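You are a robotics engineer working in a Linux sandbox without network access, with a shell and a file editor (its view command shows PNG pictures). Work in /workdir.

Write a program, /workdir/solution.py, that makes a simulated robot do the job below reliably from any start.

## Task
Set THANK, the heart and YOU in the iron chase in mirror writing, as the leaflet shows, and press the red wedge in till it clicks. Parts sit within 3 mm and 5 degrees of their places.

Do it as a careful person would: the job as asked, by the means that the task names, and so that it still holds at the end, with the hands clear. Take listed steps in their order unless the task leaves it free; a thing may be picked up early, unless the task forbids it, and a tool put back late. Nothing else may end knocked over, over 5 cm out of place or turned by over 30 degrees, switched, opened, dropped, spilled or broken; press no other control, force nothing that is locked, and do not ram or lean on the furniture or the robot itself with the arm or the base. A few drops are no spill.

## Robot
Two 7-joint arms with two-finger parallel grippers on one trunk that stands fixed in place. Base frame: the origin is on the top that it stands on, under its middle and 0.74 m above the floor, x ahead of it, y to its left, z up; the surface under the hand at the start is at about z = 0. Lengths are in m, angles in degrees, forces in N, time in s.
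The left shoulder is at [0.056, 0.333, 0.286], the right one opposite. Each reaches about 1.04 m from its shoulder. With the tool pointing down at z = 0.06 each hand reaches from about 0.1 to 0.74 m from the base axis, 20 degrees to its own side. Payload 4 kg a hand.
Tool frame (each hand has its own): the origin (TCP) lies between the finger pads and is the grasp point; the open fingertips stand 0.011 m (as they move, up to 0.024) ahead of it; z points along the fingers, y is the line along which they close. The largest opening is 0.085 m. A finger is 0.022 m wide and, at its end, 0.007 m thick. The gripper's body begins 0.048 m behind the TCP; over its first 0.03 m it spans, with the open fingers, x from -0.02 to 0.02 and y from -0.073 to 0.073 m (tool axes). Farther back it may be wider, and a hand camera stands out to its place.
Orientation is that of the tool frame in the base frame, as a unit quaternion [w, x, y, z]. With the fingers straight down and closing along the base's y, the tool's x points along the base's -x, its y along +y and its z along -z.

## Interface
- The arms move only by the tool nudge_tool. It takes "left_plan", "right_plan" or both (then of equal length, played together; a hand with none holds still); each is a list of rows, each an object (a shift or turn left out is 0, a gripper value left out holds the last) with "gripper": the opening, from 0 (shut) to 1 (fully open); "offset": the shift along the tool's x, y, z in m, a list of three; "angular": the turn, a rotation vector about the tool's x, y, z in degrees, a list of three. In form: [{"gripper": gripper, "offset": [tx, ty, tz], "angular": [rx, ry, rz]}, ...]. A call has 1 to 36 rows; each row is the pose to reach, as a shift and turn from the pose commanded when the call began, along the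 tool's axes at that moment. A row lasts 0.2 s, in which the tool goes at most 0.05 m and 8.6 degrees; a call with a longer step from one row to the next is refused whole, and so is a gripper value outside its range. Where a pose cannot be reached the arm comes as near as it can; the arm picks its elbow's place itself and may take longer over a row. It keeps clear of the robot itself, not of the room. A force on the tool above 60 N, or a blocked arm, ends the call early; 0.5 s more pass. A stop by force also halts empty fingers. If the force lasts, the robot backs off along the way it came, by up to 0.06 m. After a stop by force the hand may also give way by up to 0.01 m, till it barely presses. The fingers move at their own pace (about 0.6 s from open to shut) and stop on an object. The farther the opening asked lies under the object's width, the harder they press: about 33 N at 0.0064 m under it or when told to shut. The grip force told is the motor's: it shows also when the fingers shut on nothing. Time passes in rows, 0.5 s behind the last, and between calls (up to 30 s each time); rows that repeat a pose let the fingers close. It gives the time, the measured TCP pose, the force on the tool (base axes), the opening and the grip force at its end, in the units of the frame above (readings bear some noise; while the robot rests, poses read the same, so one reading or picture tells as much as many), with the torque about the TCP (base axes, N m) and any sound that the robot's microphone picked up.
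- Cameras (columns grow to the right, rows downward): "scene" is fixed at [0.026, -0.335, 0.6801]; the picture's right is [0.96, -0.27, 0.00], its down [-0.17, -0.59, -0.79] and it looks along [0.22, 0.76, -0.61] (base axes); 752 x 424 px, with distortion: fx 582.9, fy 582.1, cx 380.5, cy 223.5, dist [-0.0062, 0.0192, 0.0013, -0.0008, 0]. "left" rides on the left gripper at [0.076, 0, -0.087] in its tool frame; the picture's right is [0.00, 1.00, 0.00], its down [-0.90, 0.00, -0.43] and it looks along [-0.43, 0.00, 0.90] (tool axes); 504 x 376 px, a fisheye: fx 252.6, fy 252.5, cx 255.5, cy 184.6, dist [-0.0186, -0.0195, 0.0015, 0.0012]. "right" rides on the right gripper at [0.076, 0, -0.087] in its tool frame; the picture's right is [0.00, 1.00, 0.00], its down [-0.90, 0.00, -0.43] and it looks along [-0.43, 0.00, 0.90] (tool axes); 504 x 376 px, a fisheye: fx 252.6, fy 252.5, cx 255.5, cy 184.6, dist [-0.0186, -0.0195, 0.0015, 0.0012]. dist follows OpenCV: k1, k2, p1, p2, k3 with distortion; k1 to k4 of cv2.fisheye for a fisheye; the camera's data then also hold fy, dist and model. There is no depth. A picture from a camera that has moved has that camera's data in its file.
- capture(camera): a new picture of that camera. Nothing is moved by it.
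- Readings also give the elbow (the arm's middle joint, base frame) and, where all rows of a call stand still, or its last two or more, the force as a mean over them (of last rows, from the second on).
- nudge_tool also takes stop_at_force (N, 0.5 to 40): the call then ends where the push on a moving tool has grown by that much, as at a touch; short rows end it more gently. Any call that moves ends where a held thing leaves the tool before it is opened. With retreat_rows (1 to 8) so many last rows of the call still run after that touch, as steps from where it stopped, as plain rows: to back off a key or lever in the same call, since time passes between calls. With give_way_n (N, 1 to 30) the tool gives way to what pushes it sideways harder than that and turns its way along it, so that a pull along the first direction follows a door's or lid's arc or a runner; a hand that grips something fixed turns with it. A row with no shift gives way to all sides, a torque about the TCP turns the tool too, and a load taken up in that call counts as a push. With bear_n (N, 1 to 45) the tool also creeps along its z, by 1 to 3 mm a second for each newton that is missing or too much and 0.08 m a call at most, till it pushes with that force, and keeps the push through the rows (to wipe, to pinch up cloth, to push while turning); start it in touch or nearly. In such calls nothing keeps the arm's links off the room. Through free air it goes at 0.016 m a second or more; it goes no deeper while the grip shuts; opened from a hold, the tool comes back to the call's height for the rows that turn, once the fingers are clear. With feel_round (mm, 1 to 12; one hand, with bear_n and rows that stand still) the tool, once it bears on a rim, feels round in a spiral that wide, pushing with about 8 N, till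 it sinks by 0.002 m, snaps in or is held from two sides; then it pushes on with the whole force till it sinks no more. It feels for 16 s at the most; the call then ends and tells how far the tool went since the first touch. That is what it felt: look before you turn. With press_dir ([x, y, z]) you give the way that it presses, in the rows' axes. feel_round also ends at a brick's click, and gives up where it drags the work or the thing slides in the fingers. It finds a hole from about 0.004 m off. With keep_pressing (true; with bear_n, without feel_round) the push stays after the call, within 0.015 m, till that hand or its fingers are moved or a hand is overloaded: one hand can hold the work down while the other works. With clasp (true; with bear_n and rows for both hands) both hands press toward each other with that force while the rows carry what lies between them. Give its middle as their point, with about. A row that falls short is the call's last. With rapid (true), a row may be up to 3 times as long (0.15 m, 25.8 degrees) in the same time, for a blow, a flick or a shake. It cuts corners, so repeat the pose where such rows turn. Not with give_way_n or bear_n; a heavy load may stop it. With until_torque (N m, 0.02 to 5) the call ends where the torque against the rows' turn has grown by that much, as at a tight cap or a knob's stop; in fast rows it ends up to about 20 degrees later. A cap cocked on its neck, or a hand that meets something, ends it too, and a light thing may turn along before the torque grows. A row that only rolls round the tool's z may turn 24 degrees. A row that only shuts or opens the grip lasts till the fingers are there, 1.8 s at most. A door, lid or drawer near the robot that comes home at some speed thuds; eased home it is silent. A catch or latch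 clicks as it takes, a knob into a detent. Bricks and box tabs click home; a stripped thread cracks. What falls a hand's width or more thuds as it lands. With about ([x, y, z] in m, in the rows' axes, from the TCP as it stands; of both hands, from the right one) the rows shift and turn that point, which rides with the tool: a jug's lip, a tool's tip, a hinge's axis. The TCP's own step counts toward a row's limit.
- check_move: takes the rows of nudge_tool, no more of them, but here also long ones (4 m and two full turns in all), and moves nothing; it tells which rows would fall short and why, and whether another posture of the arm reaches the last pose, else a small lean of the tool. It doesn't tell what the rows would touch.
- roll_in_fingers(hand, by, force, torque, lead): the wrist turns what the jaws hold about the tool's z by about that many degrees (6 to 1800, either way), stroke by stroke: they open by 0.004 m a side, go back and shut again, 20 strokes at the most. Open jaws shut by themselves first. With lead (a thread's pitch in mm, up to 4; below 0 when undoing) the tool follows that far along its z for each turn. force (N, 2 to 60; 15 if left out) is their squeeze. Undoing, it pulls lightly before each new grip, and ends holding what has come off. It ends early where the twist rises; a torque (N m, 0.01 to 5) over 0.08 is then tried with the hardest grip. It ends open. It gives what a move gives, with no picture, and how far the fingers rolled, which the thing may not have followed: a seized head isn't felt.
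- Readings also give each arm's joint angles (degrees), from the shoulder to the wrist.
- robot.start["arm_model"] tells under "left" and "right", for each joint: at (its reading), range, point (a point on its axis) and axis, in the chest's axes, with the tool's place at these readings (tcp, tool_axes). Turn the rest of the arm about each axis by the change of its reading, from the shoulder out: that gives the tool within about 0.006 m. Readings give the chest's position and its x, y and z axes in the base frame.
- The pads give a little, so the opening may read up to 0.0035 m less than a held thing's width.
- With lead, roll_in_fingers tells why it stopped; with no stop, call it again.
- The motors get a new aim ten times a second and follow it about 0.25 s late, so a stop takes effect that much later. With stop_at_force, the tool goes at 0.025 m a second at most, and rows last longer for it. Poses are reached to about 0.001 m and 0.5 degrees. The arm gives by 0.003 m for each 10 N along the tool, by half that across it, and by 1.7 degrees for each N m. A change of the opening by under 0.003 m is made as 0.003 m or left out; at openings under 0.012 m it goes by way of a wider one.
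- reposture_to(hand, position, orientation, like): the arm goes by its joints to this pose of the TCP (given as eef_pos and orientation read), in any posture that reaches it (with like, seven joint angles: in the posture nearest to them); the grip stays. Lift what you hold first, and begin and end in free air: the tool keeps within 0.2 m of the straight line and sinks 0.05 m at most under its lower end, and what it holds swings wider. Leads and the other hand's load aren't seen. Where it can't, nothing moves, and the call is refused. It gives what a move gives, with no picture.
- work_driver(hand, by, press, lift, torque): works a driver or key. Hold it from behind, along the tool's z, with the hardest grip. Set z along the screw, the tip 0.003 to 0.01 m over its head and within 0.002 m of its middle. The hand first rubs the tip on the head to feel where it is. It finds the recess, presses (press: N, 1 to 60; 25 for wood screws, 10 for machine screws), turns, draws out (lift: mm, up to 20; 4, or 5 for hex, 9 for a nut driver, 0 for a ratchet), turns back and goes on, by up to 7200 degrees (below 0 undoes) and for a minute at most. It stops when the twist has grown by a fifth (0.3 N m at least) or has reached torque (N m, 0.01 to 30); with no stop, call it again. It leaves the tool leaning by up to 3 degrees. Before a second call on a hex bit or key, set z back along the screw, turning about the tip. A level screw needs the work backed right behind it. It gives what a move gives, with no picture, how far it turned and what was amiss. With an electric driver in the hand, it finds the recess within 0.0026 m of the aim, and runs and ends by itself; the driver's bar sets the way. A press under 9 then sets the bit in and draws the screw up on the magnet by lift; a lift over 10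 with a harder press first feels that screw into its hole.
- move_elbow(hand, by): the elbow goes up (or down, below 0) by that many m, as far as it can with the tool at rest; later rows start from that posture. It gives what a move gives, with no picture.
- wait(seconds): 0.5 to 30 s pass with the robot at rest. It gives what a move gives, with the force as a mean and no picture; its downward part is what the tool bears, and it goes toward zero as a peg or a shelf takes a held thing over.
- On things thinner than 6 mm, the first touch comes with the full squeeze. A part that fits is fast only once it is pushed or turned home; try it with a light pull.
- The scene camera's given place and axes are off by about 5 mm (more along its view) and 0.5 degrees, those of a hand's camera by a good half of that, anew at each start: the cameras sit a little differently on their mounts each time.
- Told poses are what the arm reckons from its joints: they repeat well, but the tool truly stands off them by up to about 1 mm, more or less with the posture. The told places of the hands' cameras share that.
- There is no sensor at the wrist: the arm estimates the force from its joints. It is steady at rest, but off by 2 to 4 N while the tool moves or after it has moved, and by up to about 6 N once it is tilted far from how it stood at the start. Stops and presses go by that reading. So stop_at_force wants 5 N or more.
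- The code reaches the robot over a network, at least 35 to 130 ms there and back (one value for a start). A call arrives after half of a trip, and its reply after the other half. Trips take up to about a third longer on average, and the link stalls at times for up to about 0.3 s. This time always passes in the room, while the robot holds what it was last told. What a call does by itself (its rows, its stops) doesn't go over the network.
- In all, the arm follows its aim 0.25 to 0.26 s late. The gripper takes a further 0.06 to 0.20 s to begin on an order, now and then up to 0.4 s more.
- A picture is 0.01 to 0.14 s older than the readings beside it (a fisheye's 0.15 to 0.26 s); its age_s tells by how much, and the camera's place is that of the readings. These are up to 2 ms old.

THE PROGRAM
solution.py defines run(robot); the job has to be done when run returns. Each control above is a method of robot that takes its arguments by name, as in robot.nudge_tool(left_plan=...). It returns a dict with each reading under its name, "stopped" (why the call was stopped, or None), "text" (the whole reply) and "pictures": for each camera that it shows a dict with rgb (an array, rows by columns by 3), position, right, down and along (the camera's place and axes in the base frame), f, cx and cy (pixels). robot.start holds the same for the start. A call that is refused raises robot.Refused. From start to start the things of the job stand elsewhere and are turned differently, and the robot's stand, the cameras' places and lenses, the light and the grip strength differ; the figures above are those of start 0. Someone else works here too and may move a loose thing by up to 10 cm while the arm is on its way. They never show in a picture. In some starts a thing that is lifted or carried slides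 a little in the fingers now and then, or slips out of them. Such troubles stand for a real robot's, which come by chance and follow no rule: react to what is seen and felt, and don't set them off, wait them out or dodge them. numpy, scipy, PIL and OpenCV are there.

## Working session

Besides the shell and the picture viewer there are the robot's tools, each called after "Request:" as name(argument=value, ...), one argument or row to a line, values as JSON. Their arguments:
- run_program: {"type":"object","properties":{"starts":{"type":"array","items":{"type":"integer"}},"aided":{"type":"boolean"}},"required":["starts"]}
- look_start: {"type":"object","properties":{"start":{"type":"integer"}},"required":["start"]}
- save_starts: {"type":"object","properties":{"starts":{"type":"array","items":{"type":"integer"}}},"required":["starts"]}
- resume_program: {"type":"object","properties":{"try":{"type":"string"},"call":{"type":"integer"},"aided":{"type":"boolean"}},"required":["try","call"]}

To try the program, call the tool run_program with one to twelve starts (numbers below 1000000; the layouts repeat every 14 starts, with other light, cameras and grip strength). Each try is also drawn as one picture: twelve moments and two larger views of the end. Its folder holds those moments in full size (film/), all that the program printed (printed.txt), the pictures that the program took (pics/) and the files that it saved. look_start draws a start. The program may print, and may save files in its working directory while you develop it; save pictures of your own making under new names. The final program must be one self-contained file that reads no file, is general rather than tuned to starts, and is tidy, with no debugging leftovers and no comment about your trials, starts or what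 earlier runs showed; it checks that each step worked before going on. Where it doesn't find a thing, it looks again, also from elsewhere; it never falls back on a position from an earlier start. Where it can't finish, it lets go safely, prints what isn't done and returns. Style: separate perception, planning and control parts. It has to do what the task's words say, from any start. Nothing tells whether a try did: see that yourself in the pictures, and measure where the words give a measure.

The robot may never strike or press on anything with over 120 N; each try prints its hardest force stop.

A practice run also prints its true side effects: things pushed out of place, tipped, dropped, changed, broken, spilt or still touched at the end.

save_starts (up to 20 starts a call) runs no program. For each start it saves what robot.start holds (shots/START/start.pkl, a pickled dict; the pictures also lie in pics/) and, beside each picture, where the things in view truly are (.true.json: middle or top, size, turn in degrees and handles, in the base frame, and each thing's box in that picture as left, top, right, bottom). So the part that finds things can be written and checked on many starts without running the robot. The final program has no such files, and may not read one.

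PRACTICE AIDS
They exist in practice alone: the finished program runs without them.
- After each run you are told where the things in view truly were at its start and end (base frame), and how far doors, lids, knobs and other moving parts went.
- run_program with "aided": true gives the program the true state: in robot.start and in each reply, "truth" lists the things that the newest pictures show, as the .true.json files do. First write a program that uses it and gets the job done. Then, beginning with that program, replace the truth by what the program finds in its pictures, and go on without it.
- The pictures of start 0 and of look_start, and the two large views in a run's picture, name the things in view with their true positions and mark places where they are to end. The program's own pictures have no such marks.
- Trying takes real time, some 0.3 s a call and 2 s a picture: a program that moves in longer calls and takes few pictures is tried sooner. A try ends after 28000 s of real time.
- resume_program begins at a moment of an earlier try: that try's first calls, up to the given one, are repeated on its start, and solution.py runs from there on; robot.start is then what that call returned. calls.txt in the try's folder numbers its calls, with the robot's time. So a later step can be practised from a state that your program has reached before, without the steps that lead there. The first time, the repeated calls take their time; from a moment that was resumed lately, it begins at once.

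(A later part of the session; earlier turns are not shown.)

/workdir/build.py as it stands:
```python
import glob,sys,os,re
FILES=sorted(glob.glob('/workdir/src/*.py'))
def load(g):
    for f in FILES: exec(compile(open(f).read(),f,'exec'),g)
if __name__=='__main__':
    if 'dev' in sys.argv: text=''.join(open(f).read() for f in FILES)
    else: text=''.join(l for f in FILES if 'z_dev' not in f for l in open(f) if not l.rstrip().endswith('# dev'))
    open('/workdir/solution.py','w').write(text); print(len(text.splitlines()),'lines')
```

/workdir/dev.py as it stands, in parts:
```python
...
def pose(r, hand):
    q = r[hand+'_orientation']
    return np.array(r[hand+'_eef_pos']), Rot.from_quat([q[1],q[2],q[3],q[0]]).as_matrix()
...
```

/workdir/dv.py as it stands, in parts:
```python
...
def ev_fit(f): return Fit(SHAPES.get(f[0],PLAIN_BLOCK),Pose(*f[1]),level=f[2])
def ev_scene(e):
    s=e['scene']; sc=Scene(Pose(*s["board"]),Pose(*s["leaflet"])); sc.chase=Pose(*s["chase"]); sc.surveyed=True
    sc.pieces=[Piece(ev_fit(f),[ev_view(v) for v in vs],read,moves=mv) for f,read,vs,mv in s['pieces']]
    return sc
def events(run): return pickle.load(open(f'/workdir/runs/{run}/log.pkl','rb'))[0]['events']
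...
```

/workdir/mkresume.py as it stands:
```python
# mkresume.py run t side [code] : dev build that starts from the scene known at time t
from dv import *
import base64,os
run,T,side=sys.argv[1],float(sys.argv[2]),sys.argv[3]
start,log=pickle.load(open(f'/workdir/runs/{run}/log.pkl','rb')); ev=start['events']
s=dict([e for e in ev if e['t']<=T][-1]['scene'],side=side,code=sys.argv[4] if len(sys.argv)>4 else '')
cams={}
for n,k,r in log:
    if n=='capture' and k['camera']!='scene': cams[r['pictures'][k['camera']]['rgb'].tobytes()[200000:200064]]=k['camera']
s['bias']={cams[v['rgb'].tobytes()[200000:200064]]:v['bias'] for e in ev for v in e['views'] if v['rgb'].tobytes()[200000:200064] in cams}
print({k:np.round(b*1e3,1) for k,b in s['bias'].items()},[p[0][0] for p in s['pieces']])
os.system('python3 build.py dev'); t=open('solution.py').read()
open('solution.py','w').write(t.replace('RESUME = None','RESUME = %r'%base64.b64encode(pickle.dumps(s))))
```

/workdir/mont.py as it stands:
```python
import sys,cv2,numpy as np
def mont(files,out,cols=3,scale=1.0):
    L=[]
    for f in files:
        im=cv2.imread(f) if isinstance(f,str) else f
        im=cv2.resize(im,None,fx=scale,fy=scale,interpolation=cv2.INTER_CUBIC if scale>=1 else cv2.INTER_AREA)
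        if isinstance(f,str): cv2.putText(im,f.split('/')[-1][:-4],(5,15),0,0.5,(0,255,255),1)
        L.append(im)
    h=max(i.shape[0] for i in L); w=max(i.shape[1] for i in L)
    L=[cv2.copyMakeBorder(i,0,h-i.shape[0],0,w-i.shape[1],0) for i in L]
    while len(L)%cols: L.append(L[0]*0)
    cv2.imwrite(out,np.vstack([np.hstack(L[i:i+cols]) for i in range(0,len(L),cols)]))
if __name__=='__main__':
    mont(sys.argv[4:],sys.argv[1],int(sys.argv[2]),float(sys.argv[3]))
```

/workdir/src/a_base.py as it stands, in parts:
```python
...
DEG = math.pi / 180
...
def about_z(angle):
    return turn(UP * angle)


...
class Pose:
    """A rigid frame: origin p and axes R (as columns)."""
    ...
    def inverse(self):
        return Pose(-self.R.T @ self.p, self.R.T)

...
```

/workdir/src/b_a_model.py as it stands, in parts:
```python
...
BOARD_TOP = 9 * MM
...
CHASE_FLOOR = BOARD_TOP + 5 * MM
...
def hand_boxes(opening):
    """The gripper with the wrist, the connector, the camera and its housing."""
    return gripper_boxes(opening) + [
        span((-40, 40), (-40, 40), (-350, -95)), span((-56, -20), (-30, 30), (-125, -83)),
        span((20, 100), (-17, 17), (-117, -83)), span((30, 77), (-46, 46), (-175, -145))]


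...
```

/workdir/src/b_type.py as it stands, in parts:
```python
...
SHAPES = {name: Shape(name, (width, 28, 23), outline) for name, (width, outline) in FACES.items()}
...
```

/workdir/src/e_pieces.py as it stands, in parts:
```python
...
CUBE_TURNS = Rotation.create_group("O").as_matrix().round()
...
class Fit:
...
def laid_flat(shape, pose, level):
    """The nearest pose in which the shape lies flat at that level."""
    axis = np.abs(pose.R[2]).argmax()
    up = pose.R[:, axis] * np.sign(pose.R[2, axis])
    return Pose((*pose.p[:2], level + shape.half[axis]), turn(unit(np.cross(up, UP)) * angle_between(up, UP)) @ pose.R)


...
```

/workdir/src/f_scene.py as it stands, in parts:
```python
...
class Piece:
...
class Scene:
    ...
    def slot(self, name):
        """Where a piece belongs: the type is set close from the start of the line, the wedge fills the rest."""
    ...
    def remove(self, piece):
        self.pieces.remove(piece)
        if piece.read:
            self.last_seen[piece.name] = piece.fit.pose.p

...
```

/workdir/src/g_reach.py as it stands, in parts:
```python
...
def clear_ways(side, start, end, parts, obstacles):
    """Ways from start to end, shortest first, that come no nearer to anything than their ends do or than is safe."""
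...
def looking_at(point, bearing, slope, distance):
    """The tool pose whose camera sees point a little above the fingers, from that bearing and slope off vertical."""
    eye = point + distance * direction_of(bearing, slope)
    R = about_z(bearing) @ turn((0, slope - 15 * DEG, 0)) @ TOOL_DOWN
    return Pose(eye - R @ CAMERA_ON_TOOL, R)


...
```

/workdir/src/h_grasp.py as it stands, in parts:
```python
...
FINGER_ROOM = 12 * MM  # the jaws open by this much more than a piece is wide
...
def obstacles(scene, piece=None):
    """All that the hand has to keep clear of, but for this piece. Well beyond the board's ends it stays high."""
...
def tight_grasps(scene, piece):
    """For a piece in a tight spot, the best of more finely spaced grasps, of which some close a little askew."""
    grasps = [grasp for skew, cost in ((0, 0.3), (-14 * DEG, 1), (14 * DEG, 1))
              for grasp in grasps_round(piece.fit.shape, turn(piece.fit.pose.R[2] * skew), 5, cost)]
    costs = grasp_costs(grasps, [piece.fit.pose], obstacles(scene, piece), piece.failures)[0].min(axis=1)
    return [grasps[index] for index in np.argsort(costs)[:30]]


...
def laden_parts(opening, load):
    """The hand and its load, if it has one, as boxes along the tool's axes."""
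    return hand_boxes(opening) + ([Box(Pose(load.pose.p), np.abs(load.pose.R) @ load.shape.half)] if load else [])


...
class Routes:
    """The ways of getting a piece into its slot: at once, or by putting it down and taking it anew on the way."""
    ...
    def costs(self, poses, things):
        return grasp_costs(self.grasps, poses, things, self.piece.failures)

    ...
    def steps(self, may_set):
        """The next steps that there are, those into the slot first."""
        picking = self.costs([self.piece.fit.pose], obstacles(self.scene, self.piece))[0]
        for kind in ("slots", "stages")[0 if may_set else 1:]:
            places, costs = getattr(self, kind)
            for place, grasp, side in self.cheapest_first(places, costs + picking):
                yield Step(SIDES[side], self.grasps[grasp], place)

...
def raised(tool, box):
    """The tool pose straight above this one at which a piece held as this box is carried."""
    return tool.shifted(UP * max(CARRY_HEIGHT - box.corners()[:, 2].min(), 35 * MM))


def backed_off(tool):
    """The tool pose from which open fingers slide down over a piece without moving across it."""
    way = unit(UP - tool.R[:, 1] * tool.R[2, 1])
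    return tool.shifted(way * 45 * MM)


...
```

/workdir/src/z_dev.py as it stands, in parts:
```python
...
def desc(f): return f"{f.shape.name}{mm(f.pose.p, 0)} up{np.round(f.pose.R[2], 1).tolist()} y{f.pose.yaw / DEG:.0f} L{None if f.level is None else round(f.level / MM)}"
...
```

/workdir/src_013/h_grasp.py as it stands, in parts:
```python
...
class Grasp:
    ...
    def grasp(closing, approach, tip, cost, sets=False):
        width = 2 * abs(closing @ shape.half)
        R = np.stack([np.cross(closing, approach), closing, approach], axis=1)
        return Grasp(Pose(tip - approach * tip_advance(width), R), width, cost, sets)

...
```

```bash
cd /workdir && export OMP_NUM_THREADS=1 OPENBLAS_NUM_THREADS=1 && ls v/layouts.pkl && find runs -name log.pkl && cat > t7.py <<'EOF'
from dv import *
L=pickle.load(open('v/layouts.pkl','rb')); print(sorted(L))
sc=ev_scene(dict(scene=L[13]))
print([desc(p.fit) for p in sc.pieces])
sc.pieces=[p for p in sc.pieces if p.name not in 'THANKU']+[Piece(Fit(SHAPES[m],sc.slot(m),level=CHASE_FLOOR),[],True) for m in 'THAN']
for p in sc.pieces: p.read=True
sh=SHAPES['K']
for R in CUBE_TURNS:
    if abs(R[2,0])<0.5: continue
    f=Fit(sh,laid_flat(sh,Pose((0.212,0.317,0),about_z(2*DEG)@R),BOARD_TOP),level=BOARD_TOP)
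    pc=Piece(f,[],True); sc.pieces.append(pc)
    r=Routes(sc,pc,tight_grasps(sc,pc))
    pick=r.costs([f.pose],obstacles(sc,pc))[0]
    st=list(itertools.islice(r.steps(True),3))
    print(desc(f),'face',f.pose.R[:,2].round(),np.isfinite(pick).sum(axis=0),pick.min(axis=0),len(st))
    sc.pieces.remove(pc)
EOF
python3 t7.py
```

```text
v/layouts.pkl
runs/021_start75/log.pkl
runs/022_start79/log.pkl
runs/018_start69/log.pkl
runs/023_start93/log.pkl
runs/014_start43/log.pkl
runs/017_start55/log.pkl
runs/022_start81/log.pkl
runs/012_start0/log.pkl
runs/020_start75/log.pkl
runs/015_start52/log.pkl
runs/019_start57/log.pkl
[0, 1, 2, 3, 4, 5, 6, 7, 8, 10, 11, 13]
['heart[330.0, 435.0, 20.0] up[0.0, 0.0, 1.0] y151 L9', 'Y[324.0, 597.0, 20.0] up[0.0, 0.0, 1.0] y159 L9', 'K[175.0, 355.0, 20.0] up[0.0, 0.0, 1.0] y-34 L9', 'N[180.0, 622.0, 17.0] up[-0.3, -0.3, 0.9] y44 LNone', 'S[327.0, 114.0, 20.0] up[0.0, 0.0, 1.0] y94 L9', 'O[166.0, 410.0, 20.0] up[0.0, 0.0, 1.0] y71 L9', 'wedge[190.0, 171.0, 19.0] up[0.0, 0.0, 1.0] y134 L9', 'H[229.0, 86.0, 20.0] up[0.0, 0.0, 1.0] y27 L9', 'E[262.0, 554.0, 20.0] up[0.0, 0.0, 1.0] y-1 L9', 'T[161.0, 34.0, 20.0] up[0.0, 0.0, 1.0] y140 L9', 'U[195.0, 265.0, 20.0] up[0.0, 0.0, 1.0] y-106 L9', 'A[320.0, -8.0, 20.0] up[0.0, 0.0, 1.0] y-107 L9']
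K[212.0, 317.0, 20.0] up[1.0, 0.0, 0.0] y0 L9 face [ 0. -1.  0.] [ 8 40] [0.91 0.57] 3
K[212.0, 317.0, 20.0] up[-1.0, 0.0, 0.0] y0 L9 face [ 0. -1.  0.] [ 8 40] [0.91 0.57] 3
K[212.0, 317.0, 20.0] up[-1.0, 0.0, 0.0] y0 L9 face [-0.  1.  0.] [ 8 40] [0.91 0.57] 3
K[212.0, 317.0, 20.0] up[1.0, 0.0, 0.0] y0 L9 face [-0.  1.  0.] [ 8 40] [0.91 0.57] 3
K[212.0, 317.0, 20.0] up[-1.0, 0.0, 0.0] y0 L9 face [1. 0. 0.] [ 9 40] [0.47 0.18] 3
K[212.0, 317.0, 20.0] up[1.0, 0.0, 0.0] y0 L9 face [-1. -0.  0.] [ 7 40] [0.6  0.16] 3
K[212.0, 317.0, 20.0] up[1.0, 0.0, 0.0] y0 L9 face [1. 0. 0.] [ 9 40] [0.47 0.18] 3
K[212.0, 317.0, 20.0] up[-1.0, 0.0, 0.0] y0 L9 face [-1. -0.  0.] [ 7 40] [0.6  0.16] 3
```

```bash
cd /workdir && cp solution.py v/final_024.py && python3 build.py dev
```

```text
2182 lines
```

Request:
run_program(
  starts=[97,94,101],
)

```text
start 97: the program ran to its end; ended at 560 s after 382 calls; force stops 0; side effects: none; picture: runs/025_start97/film.png
truly, at the start (base frame, m): letter t block middle [0.16, 0.035, 0.021], turned 139.0 degrees; letter h block middle [0.228, 0.087, 0.021], turned 27.0 degrees; letter a block middle [0.319, -0.007, 0.021], turned -105.0 degrees; letter n block middle [0.18, 0.623, 0.017], turned -135.0 degrees; letter k block middle [0.174, 0.355, 0.021], turned -33.0 degrees; heart block middle [0.329, 0.436, 0.021], turned 150.0 degrees; letter y block middle [0.323, 0.598, 0.021], turned 159.0 degrees; letter o block middle [0.165, 0.411, 0.021], turned 71.0 degrees; letter u block middle [0.194, 0.266, 0.021], turned -106.0 degrees; locking wedge middle [0.189, 0.172, 0.019], turned 132.0 degrees; letter s block middle [0.326, 0.115, 0.021], turned -87.0 degrees; yellow rainbow t-shirt middle [0.294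, -0.249, 0.033], its own corners (two of the hem, then the upper outer ends) [[0.228, -0.252, 0.002], [0.284, -0.254, 0.001], [0.322, -0.347, 0.001], [0.236, -0.171, 0.006]], the middle of its top edge [0.377, -0.255, 0.002], 20% lying open; letter e block middle [0.261, 0.555, 0.021], turned -2.0 degrees; wood type leaflet middle [0.5, 0.3, 0.133], turned -90.0 degrees; iron chase middle [0.256, 0.3, 0.017], turned -90.0 degrees; wood type project board middle [0.276, 0.3, 0.005], turned -90.0 degrees
truly, at the end (base frame, m): letter t block middle [0.256, 0.202, 0.026], turned -90.0 degrees; letter h block middle [0.256, 0.222, 0.026], turned 90.0 degrees; letter a block middle [0.256, 0.244, 0.026], turned -90.0 degrees; letter n block middle [0.256, 0.267, 0.026], turned -90.0 degrees; letter k block middle [0.256, 0.288, 0.026], turned -90.0 degrees; heart block middle [0.256, 0.312, 0.026], turned -90.0 degrees; letter y block middle [0.256, 0.336, 0.026], turned -90.0 degrees; letter o block middle [0.256, 0.358, 0.026], turned -90.0 degrees; letter u block middle [0.256, 0.378, 0.026], turned -90.0 degrees; locking wedge middle [0.256, 0.398, 0.024], turned 90.0 degrees; yellow rainbow t-shirt middle [0.294, -0.249, 0.033], its own corners (two of the hem, then the upper outer ends) [[0.228, -0.252, 0.002], [0.284, -0.254, 0.001], [0.322, -0.347, 0.001], [0.236, -0.171, 0.006]], the middle of its top edge [0.377, -0.255, 0.002], 20% lying open; letter e block middle [0.261, 0.555, 0.021], turned -2.0 degrees; iron chase middle [0.256, 0.3, 0.017], turned -90.0 degrees; wood type project board middle [0.276, 0.3, 0.005], turned -90.0 degrees
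The line is set and the wedge has clicked in.

start 94: the program ran to its end; ended at 671 s after 458 calls; force stops 0; side effects: none; picture: runs/025_start94/film.png
truly, at the start (base frame, m): letter t block middle [0.202, 0.071, 0.021], turned 148.0 degrees; letter h block middle [0.302, 0.071, 0.021], turned -5.0 degrees; letter a block middle [0.201, 0.146, 0.021], turned -155.0 degrees; letter n block middle [0.169, 0.35, 0.021], turned 18.0 degrees; letter k block middle [0.161, 0.294, 0.021], turned -99.0 degrees; heart block middle [0.355, 0.475, 0.021], turned 142.0 degrees; letter y block middle [0.39, 0.619, 0.018], turned -150.0 degrees; letter o block middle [0.236, 0.483, 0.021], turned -161.0 degrees; letter u block middle [0.295, -0.035, 0.01], turned -56.0 degrees; locking wedge middle [0.332, 0.004, 0.019], turned 164.0 degrees; wood type leaflet middle [0.5, 0.3, 0.133], turned -90.0 degrees; letter s block middle [0.326, 0.115, 0.021], turned -87.0 degrees; letter e block middle [0.261, 0.555, 0.021], turned -2.0 degrees; crystal middle [0.757, 0.441, 0.167], turned -157.0 degrees; crystal middle [0.756, 0.556, 0.17], turned -65.0 degrees; crystal middle [0.754, 0.631, 0.18], turned -126.0 degrees
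truly, at the end (base frame, m): letter t block middle [0.256, 0.202, 0.026], turned -90.0 degrees; letter h block middle [0.256, 0.222, 0.026], turned 90.0 degrees; letter a block middle [0.256, 0.244, 0.026], turned -90.0 degrees; letter n block middle [0.256, 0.267, 0.026], turned 90.0 degrees; letter k block middle [0.256, 0.288, 0.026], turned -90.0 degrees; heart block middle [0.256, 0.312, 0.026], turned -90.0 degrees; letter y block middle [0.256, 0.336, 0.026], turned -90.0 degrees; letter o block middle [0.257, 0.358, 0.026], turned -90.0 degrees; letter u block middle [0.256, 0.378, 0.026], turned -90.0 degrees; locking wedge middle [0.256, 0.398, 0.024], turned -90.0 degrees; yellow rainbow t-shirt middle [0.294, -0.249, 0.033], its own corners (two of the hem, then the upper outer ends) [[0.228, -0.252, 0.002], [0.284, -0.254, 0.001], [0.322, -0.347, 0.001], [0.236, -0.171, 0.006]], the middle of its top edge [0.377, -0.255, 0.002], 20% lying open; letter e block middle [0.261, 0.555, 0.021], turned -2.0 degrees; iron chase middle [0.256, 0.3, 0.017], turned -90.0 degrees; wood type project board middle [0.276, 0.3, 0.005], turned -90.0 degrees
The line is set and the wedge has clicked in.

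start 101: the program ran to its end; ended at 654 s after 437 calls; force stops 0; side effects: none; picture: runs/025_start101/film.png
truly, at the start (base frame, m): letter t block middle [0.217, 0.077, 0.021], turned -33.0 degrees; letter h block middle [0.127, 0.147, 0.014], turned -106.0 degrees; letter a block middle [0.264, 0.089, 0.021], turned -134.0 degrees; letter n block middle [0.284, 0.483, 0.021], turned -132.0 degrees; letter k block middle [0.382, 0.59, 0.021], turned 65.0 degrees; heart block middle [0.342, 0.388, 0.021], turned 89.0 degrees; letter y block middle [0.309, 0.339, 0.021], turned -2.0 degrees; letter o block middle [0.222, 0.585, 0.021], turned 3.0 degrees; letter u block middle [0.391, 0.018, 0.021], turned 142.0 degrees; locking wedge middle [0.19, 0.256, 0.019], turned 22.0 degrees; crystal middle [0.756, 0.556, 0.17], turned -65.0 degrees; crystal middle [0.754, 0.631, 0.18], turned -126.0 degrees; crystal middle [0.757, 0.441, 0.167], turned -157.0 degrees; letter s block middle [0.326, 0.115, 0.021], turned -87.0 degrees; pebble middle [0.722, 0.781, 0.199], turned -150.0 degrees; pebble middle [0.722, 0.78, 0.182], turned 140.0 degrees
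truly, at the end (base frame, m): letter t block middle [0.256, 0.202, 0.026], turned -90.0 degrees; letter h block middle [0.255, 0.222, 0.026], turned -90.0 degrees; letter a block middle [0.256, 0.245, 0.026], turned -90.0 degrees; letter n block middle [0.256, 0.268, 0.026], turned 90.0 degrees; letter k block middle [0.256, 0.289, 0.026], turned -90.0 degrees; heart block middle [0.256, 0.313, 0.026], turned -90.0 degrees; letter y block middle [0.256, 0.337, 0.026], turned -90.0 degrees; letter o block middle [0.256, 0.358, 0.026], turned 90.0 degrees; letter u block middle [0.256, 0.379, 0.026], turned -90.0 degrees; locking wedge middle [0.256, 0.398, 0.024], turned -90.0 degrees; yellow rainbow t-shirt middle [0.294, -0.249, 0.033], its own corners (two of the hem, then the upper outer ends) [[0.228, -0.252, 0.002], [0.284, -0.254, 0.001], [0.322, -0.347, 0.001], [0.236, -0.171, 0.006]], the middle of its top edge [0.377, -0.255, 0.002], 20% lying open; letter e block middle [0.261, 0.555, 0.021], turned -2.0 degrees; iron chase middle [0.256, 0.3, 0.017], turned -90.0 degrees; wood type project board middle [0.276, 0.3, 0.005], turned -90.0 degrees
The line is set and the wedge has clicked in.
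```

```bash
cd /workdir && ls runs/025_start97 && grep -n -E "action|step|picked|hold" runs/025_start97/log.txt | sed -n 1,40p | cut -c1-200; grep -E "chase:" runs/025_start94/log.txt runs/025_start101/log.txt | cut -c1-150
```

```text
calls.txt
film
film.png
log.pkl
log.txt
pics
printed.txt
solution.py
13:63 action: --- T pieces hKOYwN?SEUHTA
14:94 step: T[160.0, 35.0, 20.0] up[0.0, 0.0, 1.0] y139 L9 right w28 tilt 0>0 to T[256.0, 202.0, 26.0] up[0.0, 0.0, 1.0] y-90 L14
17:105 picked: T err[-0.2, -0.3, -0.6] short0.7 w28.1
18:111 hold: T best[-1.5, 0.0, 4.0] ratio 5.67 firm 18
25:121 action: --- H pieces hKOYwN?SEUHAT
26:121 step: H[228.0, 87.0, 20.0] up[0.0, 0.0, 1.0] y-153 L9 right w28 tilt 0>0 to H[256.0, 222.0, 25.0] up[0.0, 0.0, 1.0] y-90 L14
29:132 picked: H err[0.3, 0.2, 0.4] short0.7 w28.1
30:137 hold: H best[-1.5, -0.0, -0.0] ratio 4.09 firm 15
37:146 action: --- A pieces hKOYwN?SEUATH
38:146 step: A[319.0, -7.0, 20.0] up[0.0, 0.0, 1.0] y-105 L9 right w28 tilt 0>0 to A[256.0, 245.0, 26.0] up[0.0, 0.0, 1.0] y-90 L14
41:158 picked: A err[-0.1, -0.5, 0.3] short0.8 w28.1
42:161 hold: A best[-3.0, 0.0, 6.0] ratio 2.52 firm 48
49:171 action: --- N pieces hKOYwN?SEUTHA
52:179 action: --- N pieces hKOYwNSEUTHA
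53:188 step: N[180.0, 624.0, 17.0] up[-0.2, -0.2, 0.9] y44 LNone left w28 tilt 14>15 to N[366.0, 15.0, 20.0] up[0.0, 0.0, 1.0] y0 L9
56:197 picked: N err[-0.1, 0.5, -0.1] short0.7 w28.1
57:204 hold: N best[-4.5, 0.0, 6.0] ratio 5.60 firm 19
62:212 action: --- N pieces hKOYwSEUTHAN
63:220 step: N[366.0, 15.0, 20.0] up[-0.0, -0.0, 1.0] y-1 L9 right w28 tilt 0>0 to N[256.0, 268.0, 25.0] up[0.0, 0.0, 1.0] y90 L14
66:230 picked: N err[-0.3, 0.1, -0.7] short0.6 w28.1
67:235 hold: N best[-1.5, -0.0, 4.0] ratio 3.62 firm 38
74:245 action: --- K pieces hKOYwSEUTHAN
75:245 step: K[174.0, 355.0, 20.0] up[0.0, 0.0, 1.0] y-33 L9 right w28 tilt 12>12 to K[256.0, 289.0, 26.0] up[0.0, 0.0, 1.0] y-90 L14
78:255 picked: K err[0.0, 0.3, 0.9] short0.6 w28.1
79:259 hold: K best[-3.0, -0.0, 4.0] ratio 2.92 firm 38
86:269 action: --- heart pieces hOYwSEUTHANK
87:281 step: heart[329.0, 436.0, 20.0] up[0.0, 0.0, 1.0] y152 L9 left w26 tilt 0>0 to heart[246.0, 105.0, 20.0] up[0.0, 0.0, 1.0] y-30 L9
90:290 picked: heart err[-0.4, 0.2, 0.7] short1.0 w26.0
91:298 hold: heart best[-1.5, -0.0, 4.0] ratio 1.78 firm 45
96:306 action: --- heart pieces OYwSEUTHANKh
97:314 step: heart[246.0, 104.0, 20.0] up[0.0, -0.0, 1.0] y-30 L9 right w28 tilt 0>0 to heart[256.0, 312.0, 26.0] up[0.0, 0.0, 1.0] y-90 L14
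100:326 picked: heart err[0.2, 0.1, -0.1] short0.5 w28.1
101:330 hold: heart best[-6.0, -0.0, 10.0] ratio 1.90 firm 74
108:340 action: --- Y pieces OYwSEUTHANKh
109:350 step: Y[323.0, 598.0, 20.0] up[0.0, 0.0, 1.0] y159 L9 left w28 tilt 0>0 to Y[246.0, 105.0, 20.0] up[0.0, 0.0, 1.0] y-150 L9
112:360 picked: Y err[0.5, 0.8, 0.5] short0.6 w28.1
113:366 hold: Y best[0.0, 0.0, 0.0] ratio 6.73 firm 32
118:374 action: --- Y pieces OwSEUTHANKhY
119:380 step: Y[246.0, 104.0, 20.0] up[0.0, 0.0, 1.0] y-150 L9 right w28 tilt 0>0 to Y[256.0, 337.0, 25.0] up[0.0, 0.0, 1.0] y-90 L14
122:390 picked: Y err[-0.0, 0.1, -0.3] short0.3 w28.1
runs/025_start94/log.txt:109 chase: d[0.0, -0.2, 0.0] r[0.0, 0.0, -0.2] share0.94
runs/025_start94/log.txt:162 chase: d[0.0, 0.3, 0.0] r[0.0, 0.0, -0.0] share0.93
runs/025_start94/log.txt:187 chase: d[0.0, -0.3, 0.0] r[0.0, 0.0, 0.0] share0.93
runs/025_start94/log.txt:214 chase: d[0.0, -0.1, 0.0] r[0.0, 0.0, -0.1] share0.95
runs/025_start94/log.txt:265 chase: d[0.1, -0.1, 0.0] r[0.0, 0.0, 0.0] share0.93
runs/025_start94/log.txt:330 chase: d[0.2, 0.1, 0.0] r[0.0, 0.0, 0.0] share0.87
runs/025_start94/log.txt:398 chase: d[-0.3, -0.2, 0.0] r[0.0, 0.0, 0.0] share0.88
runs/025_start94/log.txt:462 chase: d[0.2, 0.2, 0.0] r[0.0, 0.0, -0.0] share0.81
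runs/025_start94/log.txt:591 chase: d[-0.5, 0.3, 0.0] r[0.0, 0.0, 0.2] share0.74
runs/025_start94/log.txt:607 chase: d[0.6, 0.0, 0.0] r[0.0, 0.0, 0.0] share0.69
runs/025_start94/log.txt:629 chase: d[-0.4, 0.2, 0.0] r[0.0, 0.0, -0.0] share0.55
runs/025_start94/log.txt:659 chase: d[0.8, -0.1, 0.0] r[0.0, 0.0, -0.1] share0.61
runs/025_start101/log.txt:111 chase: d[0.0, -0.3, 0.0] r[0.0, 0.0, -0.0] share0.93
runs/025_start101/log.txt:186 chase: d[0.0, -0.1, 0.0] r[0.0, 0.0, -0.1] share0.95
runs/025_start101/log.txt:210 chase: d[0.0, 0.2, 0.0] r[0.0, 0.0, 0.0] share0.89
runs/025_start101/log.txt:279 chase: d[0.0, -0.1, 0.0] r[0.0, 0.0, -0.1] share0.92
runs/025_start101/log.txt:344 chase: d[-0.2, 0.2, 0.0] r[0.0, 0.0, 0.1] share0.85
runs/025_start101/log.txt:411 chase: d[0.6, -0.4, 0.0] r[0.0, 0.0, 0.2] share0.78
runs/025_start101/log.txt:474 chase: d[0.3, 0.0, 0.0] r[0.0, 0.0, -0.1] share0.78
runs/025_start101/log.txt:537 chase: d[-0.7, 0.2, 0.0] r[0.0, 0.0, -0.0] share0.67
runs/025_start101/log.txt:566 chase: d[0.1, 0.2, 0.0] r[0.0, 0.0, 0.1] share0.58
runs/025_start101/log.txt:583 chase: d[-0.3, -0.2, 0.0] r[0.0, 0.0, -0.2] share0.73
runs/025_start101/log.txt:607 chase: d[0.3, 0.0, 0.0] r[0.0, 0.0, 0.0] share0.77
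runs/025_start101/log.txt:642 chase: d[-0.2, -0.2, 0.0] r[0.0, 0.0, 0.0] share0.65
```

```bash
cd /workdir && export OMP_NUM_THREADS=1 OPENBLAS_NUM_THREADS=1 && python3 mkresume.py 025_start97 260 right "sc.last_seen['K']=np.array([0.21,0.32,0.02]); job.proofread=False"
```

```text
2182 lines
{'left': array([-0.5, -0.2,  1.2, -6.8, -2.7, -4.3, -0.3, -0. ,  0.4]), 'right': array([-2. ,  1.7,  1.1, -1.4, -0.8,  2.1,  0.3,  0. , -0. ])} ['heart', 'O', 'Y', 'wedge', 'S', 'E', 'U', 'T', 'H', 'A', 'N']
```

Request:
resume_program(
  try="024_start97",
  call=166,
)

```text
start 97: the program ran to its end; ended at 512 s after 103 calls; force stops 0; side effects: none; picture: runs/026_start97/film.png
truly, at the start (base frame, m): letter t block middle [0.16, 0.035, 0.021], turned 139.0 degrees; letter h block middle [0.228, 0.087, 0.021], turned 27.0 degrees; letter a block middle [0.319, -0.007, 0.021], turned -105.0 degrees; letter n block middle [0.18, 0.623, 0.017], turned -135.0 degrees; letter k block middle [0.174, 0.355, 0.021], turned -33.0 degrees; heart block middle [0.329, 0.436, 0.021], turned 150.0 degrees; letter y block middle [0.323, 0.598, 0.021], turned 159.0 degrees; letter o block middle [0.165, 0.411, 0.021], turned 71.0 degrees; letter u block middle [0.194, 0.266, 0.021], turned -106.0 degrees; locking wedge middle [0.189, 0.172, 0.019], turned 132.0 degrees; letter s block middle [0.326, 0.115, 0.021], turned -87.0 degrees; yellow rainbow t-shirt middle [0.294, -0.249, 0.033], its own corners (two of the hem, then the upper outer ends) [[0.228, -0.252, 0.002], [0.284, -0.254, 0.001], [0.322, -0.347, 0.001], [0.236, -0.171, 0.006]], the middle of its top edge [0.377, -0.255, 0.002], 20% lying open; letter e block middle [0.261, 0.555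, 0.021], turned -2.0 degrees; wood type leaflet middle [0.5, 0.3, 0.133], turned -90.0 degrees; iron chase middle [0.256, 0.3, 0.017], turned -90.0 degrees; wood type project board middle [0.276, 0.3, 0.005], turned -90.0 degrees
truly, at the end (base frame, m): letter t block middle [0.255, 0.203, 0.026], turned -90.0 degrees; letter h block middle [0.255, 0.224, 0.026], turned 90.0 degrees; letter a block middle [0.255, 0.246, 0.026], turned -90.0 degrees; letter n block middle [0.255, 0.27, 0.026], turned -90.0 degrees; letter k block middle [0.212, 0.317, 0.02], turned 2.0 degrees; heart block middle [0.329, 0.436, 0.021], turned 150.0 degrees; letter y block middle [0.323, 0.598, 0.021], turned 159.0 degrees; letter o block middle [0.165, 0.411, 0.021], turned 71.0 degrees; letter u block middle [0.231, 0.105, 0.021], turned -90.0 degrees; locking wedge middle [0.189, 0.172, 0.019], turned 132.0 degrees; yellow rainbow t-shirt middle [0.294, -0.249, 0.033], its own corners (two of the hem, then the upper outer ends) [[0.228, -0.252, 0.002], [0.284, -0.254, 0.001], [0.322, -0.347, 0.001], [0.236, -0.171, 0.006]], the middle of its top edge [0.377, -0.255, 0.002], 20% lying open; letter e block middle [0.261, 0.555, 0.021], turned -2.0 degrees; iron chase middle [0.256, 0.3, 0.017], turned -90.0 degrees; wood type project board middle [0.276, 0.3, 0.005], turned -90.0 degrees
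Traceback (most recent call last):
  File "solution.py", line 2099, in run
    job.do()
    ~~~~~~^^
  File "solution.py", line 1907, in do
    if self.next_action():
       ~~~~~~~~~~~~~~~~^^
  File "solution.py", line 1929, in next_action
    self.work_on(scene.still_to_set()[0])
    ~~~~~~~~~~~~^^^^^^^^^^^^^^^^^^^^^^^^^
  File "solution.py", line 1944, in work_on
    self.bring(piece)
    ~~~~~~~~~~^^^^^^^
  File "solution.py", line 2033, in bring
    raise Stuck(f"{piece.name} can't be {'taken up' if piece.misses else 'set'}")
<run_path>.Stuck: K can't be taken up
Stopped: K can't be taken up. Not done: K isn't set, heart isn't set, Y isn't set, O isn't set, U isn't set, wedge isn't set, the wedge hasn't clicked.
```

```bash
cd /workdir && ls runs/026_start97 && cut -c1-200 runs/026_start97/log.txt | head -70
```

```text
calls.txt
film
film.png
log.pkl
log.txt
pics
printed.txt
solution.py
249 action: --- K pieces hOYwSEUTHAN
256 identify: H[209.0, 318.0, 20.0] up[-1.0, 0.0, 0.0] y0 L9 n1 miss0.01 rival N 1.00
256 action: --- K pieces hOYwSEUTHANH?
264 confirm: H d[0.0, -0.6, 1.0] r[1.1, 0.0, 0.0] miss0.04 vis0.97
264 identify: Y[211.0, 317.0, 20.0] up[-1.0, 0.0, 0.0] y0 L9 n2 miss0.02 rival Y 1.18
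264 action: --- K pieces hOYwSEUTHANY?
273 confirm: Y d[0.0, -0.7, 2.3] r[0.3, 0.0, 0.0] miss0.04 vis0.83
273 identify: K[211.0, 316.0, 20.0] up[-1.0, 0.0, 0.0] y0 L9 n3 miss0.03 rival U 1.22
273 action: --- K pieces hOYwSEUTHANK
273 step: K[212.0, 316.0, 20.0] up[-1.0, 0.0, 0.0] y0 L9 none
273 action: --- K pieces hOYwSEUTHANK?
282 confirm: K d[0.0, -0.5, 0.3] r[-0.6, 0.0, 0.0] miss0.03 vis0.82
282 identify: K[212.0, 316.0, 20.0] up[-1.0, 0.0, 0.0] y0 L9 n2 miss0.03 rival K 1.13
282 action: --- K pieces hOYwSEUTHANK?
291 confirm: K d[0.0, 0.6, -0.5] r[-0.7, 0.0, 0.0] miss0.02 vis0.97
291 identify: K[212.0, 316.0, 20.0] up[-1.0, 0.0, 0.0] y0 L9 n3 miss0.03 rival K 1.36
291 action: --- K pieces hOYwSEUTHANK
291 step: K[212.0, 317.0, 20.0] up[-1.0, 0.0, 0.0] y0 L9 none
301 step: U[194.0, 266.0, 20.0] up[0.0, 0.0, 1.0] y-106 L9 right w20 tilt 15>15 to U[231.0, 105.0, 20.0] up[0.0, 0.0, 1.0] y-90 L9
306 confirm: U d[0.2, -0.6, 0.0] r[0.0, 0.0, 0.8] miss0.05 vis0.92
306 identify: U[194.0, 266.0, 20.0] up[0.0, 0.0, 1.0] y-106 L9 n4 miss0.04 rival O 4.23
313 picked: U err[0.3, -0.1, 0.3] short1.0 w20.1
316 hold: U best[0.0, 0.0, 0.0] ratio 4.82 firm 17
321 stopped: right [0.2, 0.1, 2.1] F[0.2, -0.4, 2.2] stopped in row 10 (right hand): the force on the tool changed by as much as was asked; the commanded pose now 
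321 touch: err[0.2, 0.1, 0.1] a0.2 F[0.2, -0.4, 2.2] [] 
324 confirm: U d[0.2, -0.5, 0.0] r[-0.0, -0.0, -0.1] miss0.05 vis0.94
324 identify: U[230.0, 105.0, 20.0] up[-0.0, -0.0, 1.0] y-90 L9 n1 miss0.05 rival U 1.74
324 action: --- K pieces hOYwSETHANKU
324 step: K[212.0, 317.0, 20.0] up[-1.0, 0.0, 0.0] y0 L9 none
324 action: --- K pieces hOYwSETHANK?U
334 confirm: K d[0.0, -0.9, 0.4] r[-0.4, 0.0, 0.0] miss0.03 vis0.81
334 identify: K[211.0, 316.0, 20.0] up[-1.0, 0.0, 0.0] y0 L9 n2 miss0.03 rival K 1.27
334 action: --- K pieces hOYwSETHANK?U
343 confirm: K d[0.0, 0.8, -0.5] r[-0.6, 0.0, 0.0] miss0.02 vis0.97
343 identify: K[211.0, 316.0, 20.0] up[-1.0, 0.0, 0.0] y0 L9 n3 miss0.03 rival K 1.51
343 action: --- K pieces hOYwSETHANKU
343 step: K[212.0, 317.0, 20.0] up[-1.0, 0.0, 0.0] y0 L9 none
343 action: --- K pieces hOYwSETHANK?U
357 confirm: K d[0.0, -0.8, 0.5] r[1.1, 0.0, 0.0] miss0.03 vis0.81
357 identify: K[211.0, 316.0, 20.0] up[-1.0, 0.0, 0.0] y0 L9 n2 miss0.03 rival K 1.27
357 action: --- K pieces hOYwSETHANK?U
368 confirm: K d[0.0, 0.6, -0.3] r[-1.2, 0.0, 0.0] miss0.02 vis0.97
368 identify: K[212.0, 316.0, 20.0] up[-1.0, 0.0, 0.0] y0 L9 n3 miss0.03 rival K 1.36
368 action: --- K pieces hOYwSETHANKU
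368 step: K[212.0, 316.0, 20.0] up[-1.0, 0.0, 0.0] y0 L9 none
368 action: --- K pieces hOYwSETHANK?U
383 confirm: K d[0.0, -0.7, 0.6] r[1.0, 0.0, 0.0] miss0.03 vis0.81
383 identify: K[212.0, 316.0, 20.0] up[-1.0, 0.0, 0.0] y0 L9 n2 miss0.03 rival K 1.28
383 action: --- K pieces hOYwSETHANK?U
392 confirm: K d[0.0, 0.8, -0.7] r[-1.5, 0.0, 0.0] miss0.02 vis0.97
392 identify: K[212.0, 316.0, 20.0] up[-1.0, 0.0, 0.0] y0 L9 n3 miss0.03 rival O 1.25
392 action: --- K pieces hOYwSETHANKU
392 step: K[212.0, 317.0, 20.0] up[-1.0, 0.0, 0.0] y0 L9 none
392 action: --- K pieces hOYwSETHANK?U
405 confirm: K d[0.0, -0.9, 0.4] r[-0.0, 0.0, 0.0] miss0.03 vis0.81
405 identify: K[211.0, 316.0, 20.0] up[-1.0, 0.0, 0.0] y0 L9 n2 miss0.03 rival K 1.26
405 action: --- K pieces hOYwSETHANK?U
414 confirm: K d[0.0, 0.5, -0.8] r[-0.4, 0.0, 0.0] miss0.02 vis0.97
414 identify: K[211.0, 316.0, 20.0] up[-1.0, 0.0, 0.0] y0 L9 n3 miss0.03 rival K 1.46
414 action: --- K pieces hOYwSETHANKU
414 step: K[211.0, 317.0, 20.0] up[-1.0, 0.0, 0.0] y0 L9 none
414 action: --- K pieces hOYwSETHANK?U
427 confirm: K d[0.0, -0.6, 0.9] r[0.1, 0.0, 0.0] miss0.03 vis0.82
427 identify: K[212.0, 316.0, 20.0] up[-1.0, 0.0, 0.0] y0 L9 n2 miss0.03 rival K 1.29
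427 action: --- K pieces hOYwSETHANK?U
435 confirm: K d[0.0, 0.5, -0.6] r[-0.1, 0.0, 0.0] miss0.02 vis0.97
435 identify: K[212.0, 316.0, 20.0] up[-1.0, 0.0, 0.0] y0 L9 n3 miss0.03 rival K 1.49
435 action: --- K pieces hOYwSETHANKU
435 step: K[212.0, 317.0, 20.0] up[-1.0, 0.0, 0.0] y0 L9 none
435 action: --- K pieces hOYwSETHANK?U
```

```bash
cd /workdir && export OMP_NUM_THREADS=1 OPENBLAS_NUM_THREADS=1 && cat > t7.py <<'EOF'
from dv import *
ev=events('026_start97'); e=[e for e in ev if e['t']<=343.5 and e['kind']=='identify'][-1]
pickle.dump(e['scene'],open('v/sceneK.pkl','wb'))
sc=ev_scene(e); pc=sc.pieces[e['index']]; pc.fit=ev_fit(e['fit']); pc.read=True
print([desc(p.fit) for p in sc.pieces]); print(pc.fit.pose.R, mm(sc.chase.p), mm(pc.fit.pose.p))
r=Routes(sc,pc,tight_grasps(sc,pc))
pick=r.costs([pc.fit.pose],obstacles(sc,pc))[0]
print(np.isfinite(pick).sum(axis=0),pick.min(axis=0))
st=list(itertools.islice(r.steps(True),60)); print(len(st))
start=looking_at(pc.fit.pose.p,0,0.5,0.155)
seen=set()
for s in r.steps(True):
    if (s.side,s.grasp) in seen: continue
    seen.add((s.side,s.grasp))
    tool=pc.fit.pose*s.grasp.tool; down=s.place.pose*s.grasp.tool
    w=list(clear_ways(s.side,start,backed_off(tool),hand_boxes(s.grasp.width+FINGER_ROOM),obstacles(sc)))
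    parts = laden_parts(s.grasp.width, Fit(pc.fit.shape, s.grasp.tool.inverse()))
    c=list(clear_ways(s.side,raised(tool,pc.fit.box),raised(down,s.place.box),parts,obstacles(sc,pc)))
    print(s.side,s.grasp.width,tool.R[:,2].round(2),tool.R[:,1].round(2),len(w),len(c),desc(s.place))
    if len(seen)>12: break
EOF
python3 t7.py
```

```text
['heart[329.0, 436.0, 20.0] up[0.0, 0.0, 1.0] y152 L9', 'O[165.0, 411.0, 20.0] up[0.0, 0.0, 1.0] y-109 L9', 'Y[323.0, 598.0, 20.0] up[0.0, 0.0, 1.0] y159 L9', 'wedge[189.0, 172.0, 19.0] up[0.0, 0.0, 1.0] y133 L9', 'S[326.0, 115.0, 20.0] up[0.0, 0.0, 1.0] y93 L9', 'E[261.0, 555.0, 20.0] up[0.0, 0.0, 1.0] y-3 L9', 'T[255.0, 203.0, 25.0] up[0.0, -0.0, 1.0] y-90 L14', 'H[256.0, 223.0, 25.0] up[0.0, -0.0, 1.0] y-90 L14', 'A[256.0, 246.0, 25.0] up[0.0, -0.0, 1.0] y-89 L14', 'N[256.0, 269.0, 26.0] up[-0.0, 0.0, 1.0] y90 L14', 'K[211.0, 316.0, 20.0] up[-1.0, 0.0, 0.0] y0 L9', 'U[230.0, 105.0, 20.0] up[0.0, 0.0, 1.0] y-90 L9']
[[ 0.    0.64  0.77]
 [ 0.    0.77 -0.64]
 [-1.    0.    0.  ]] [255.8, 299.9, 0.0] [211.5, 316.5, 19.5]
[0 0] [inf inf]
0
```

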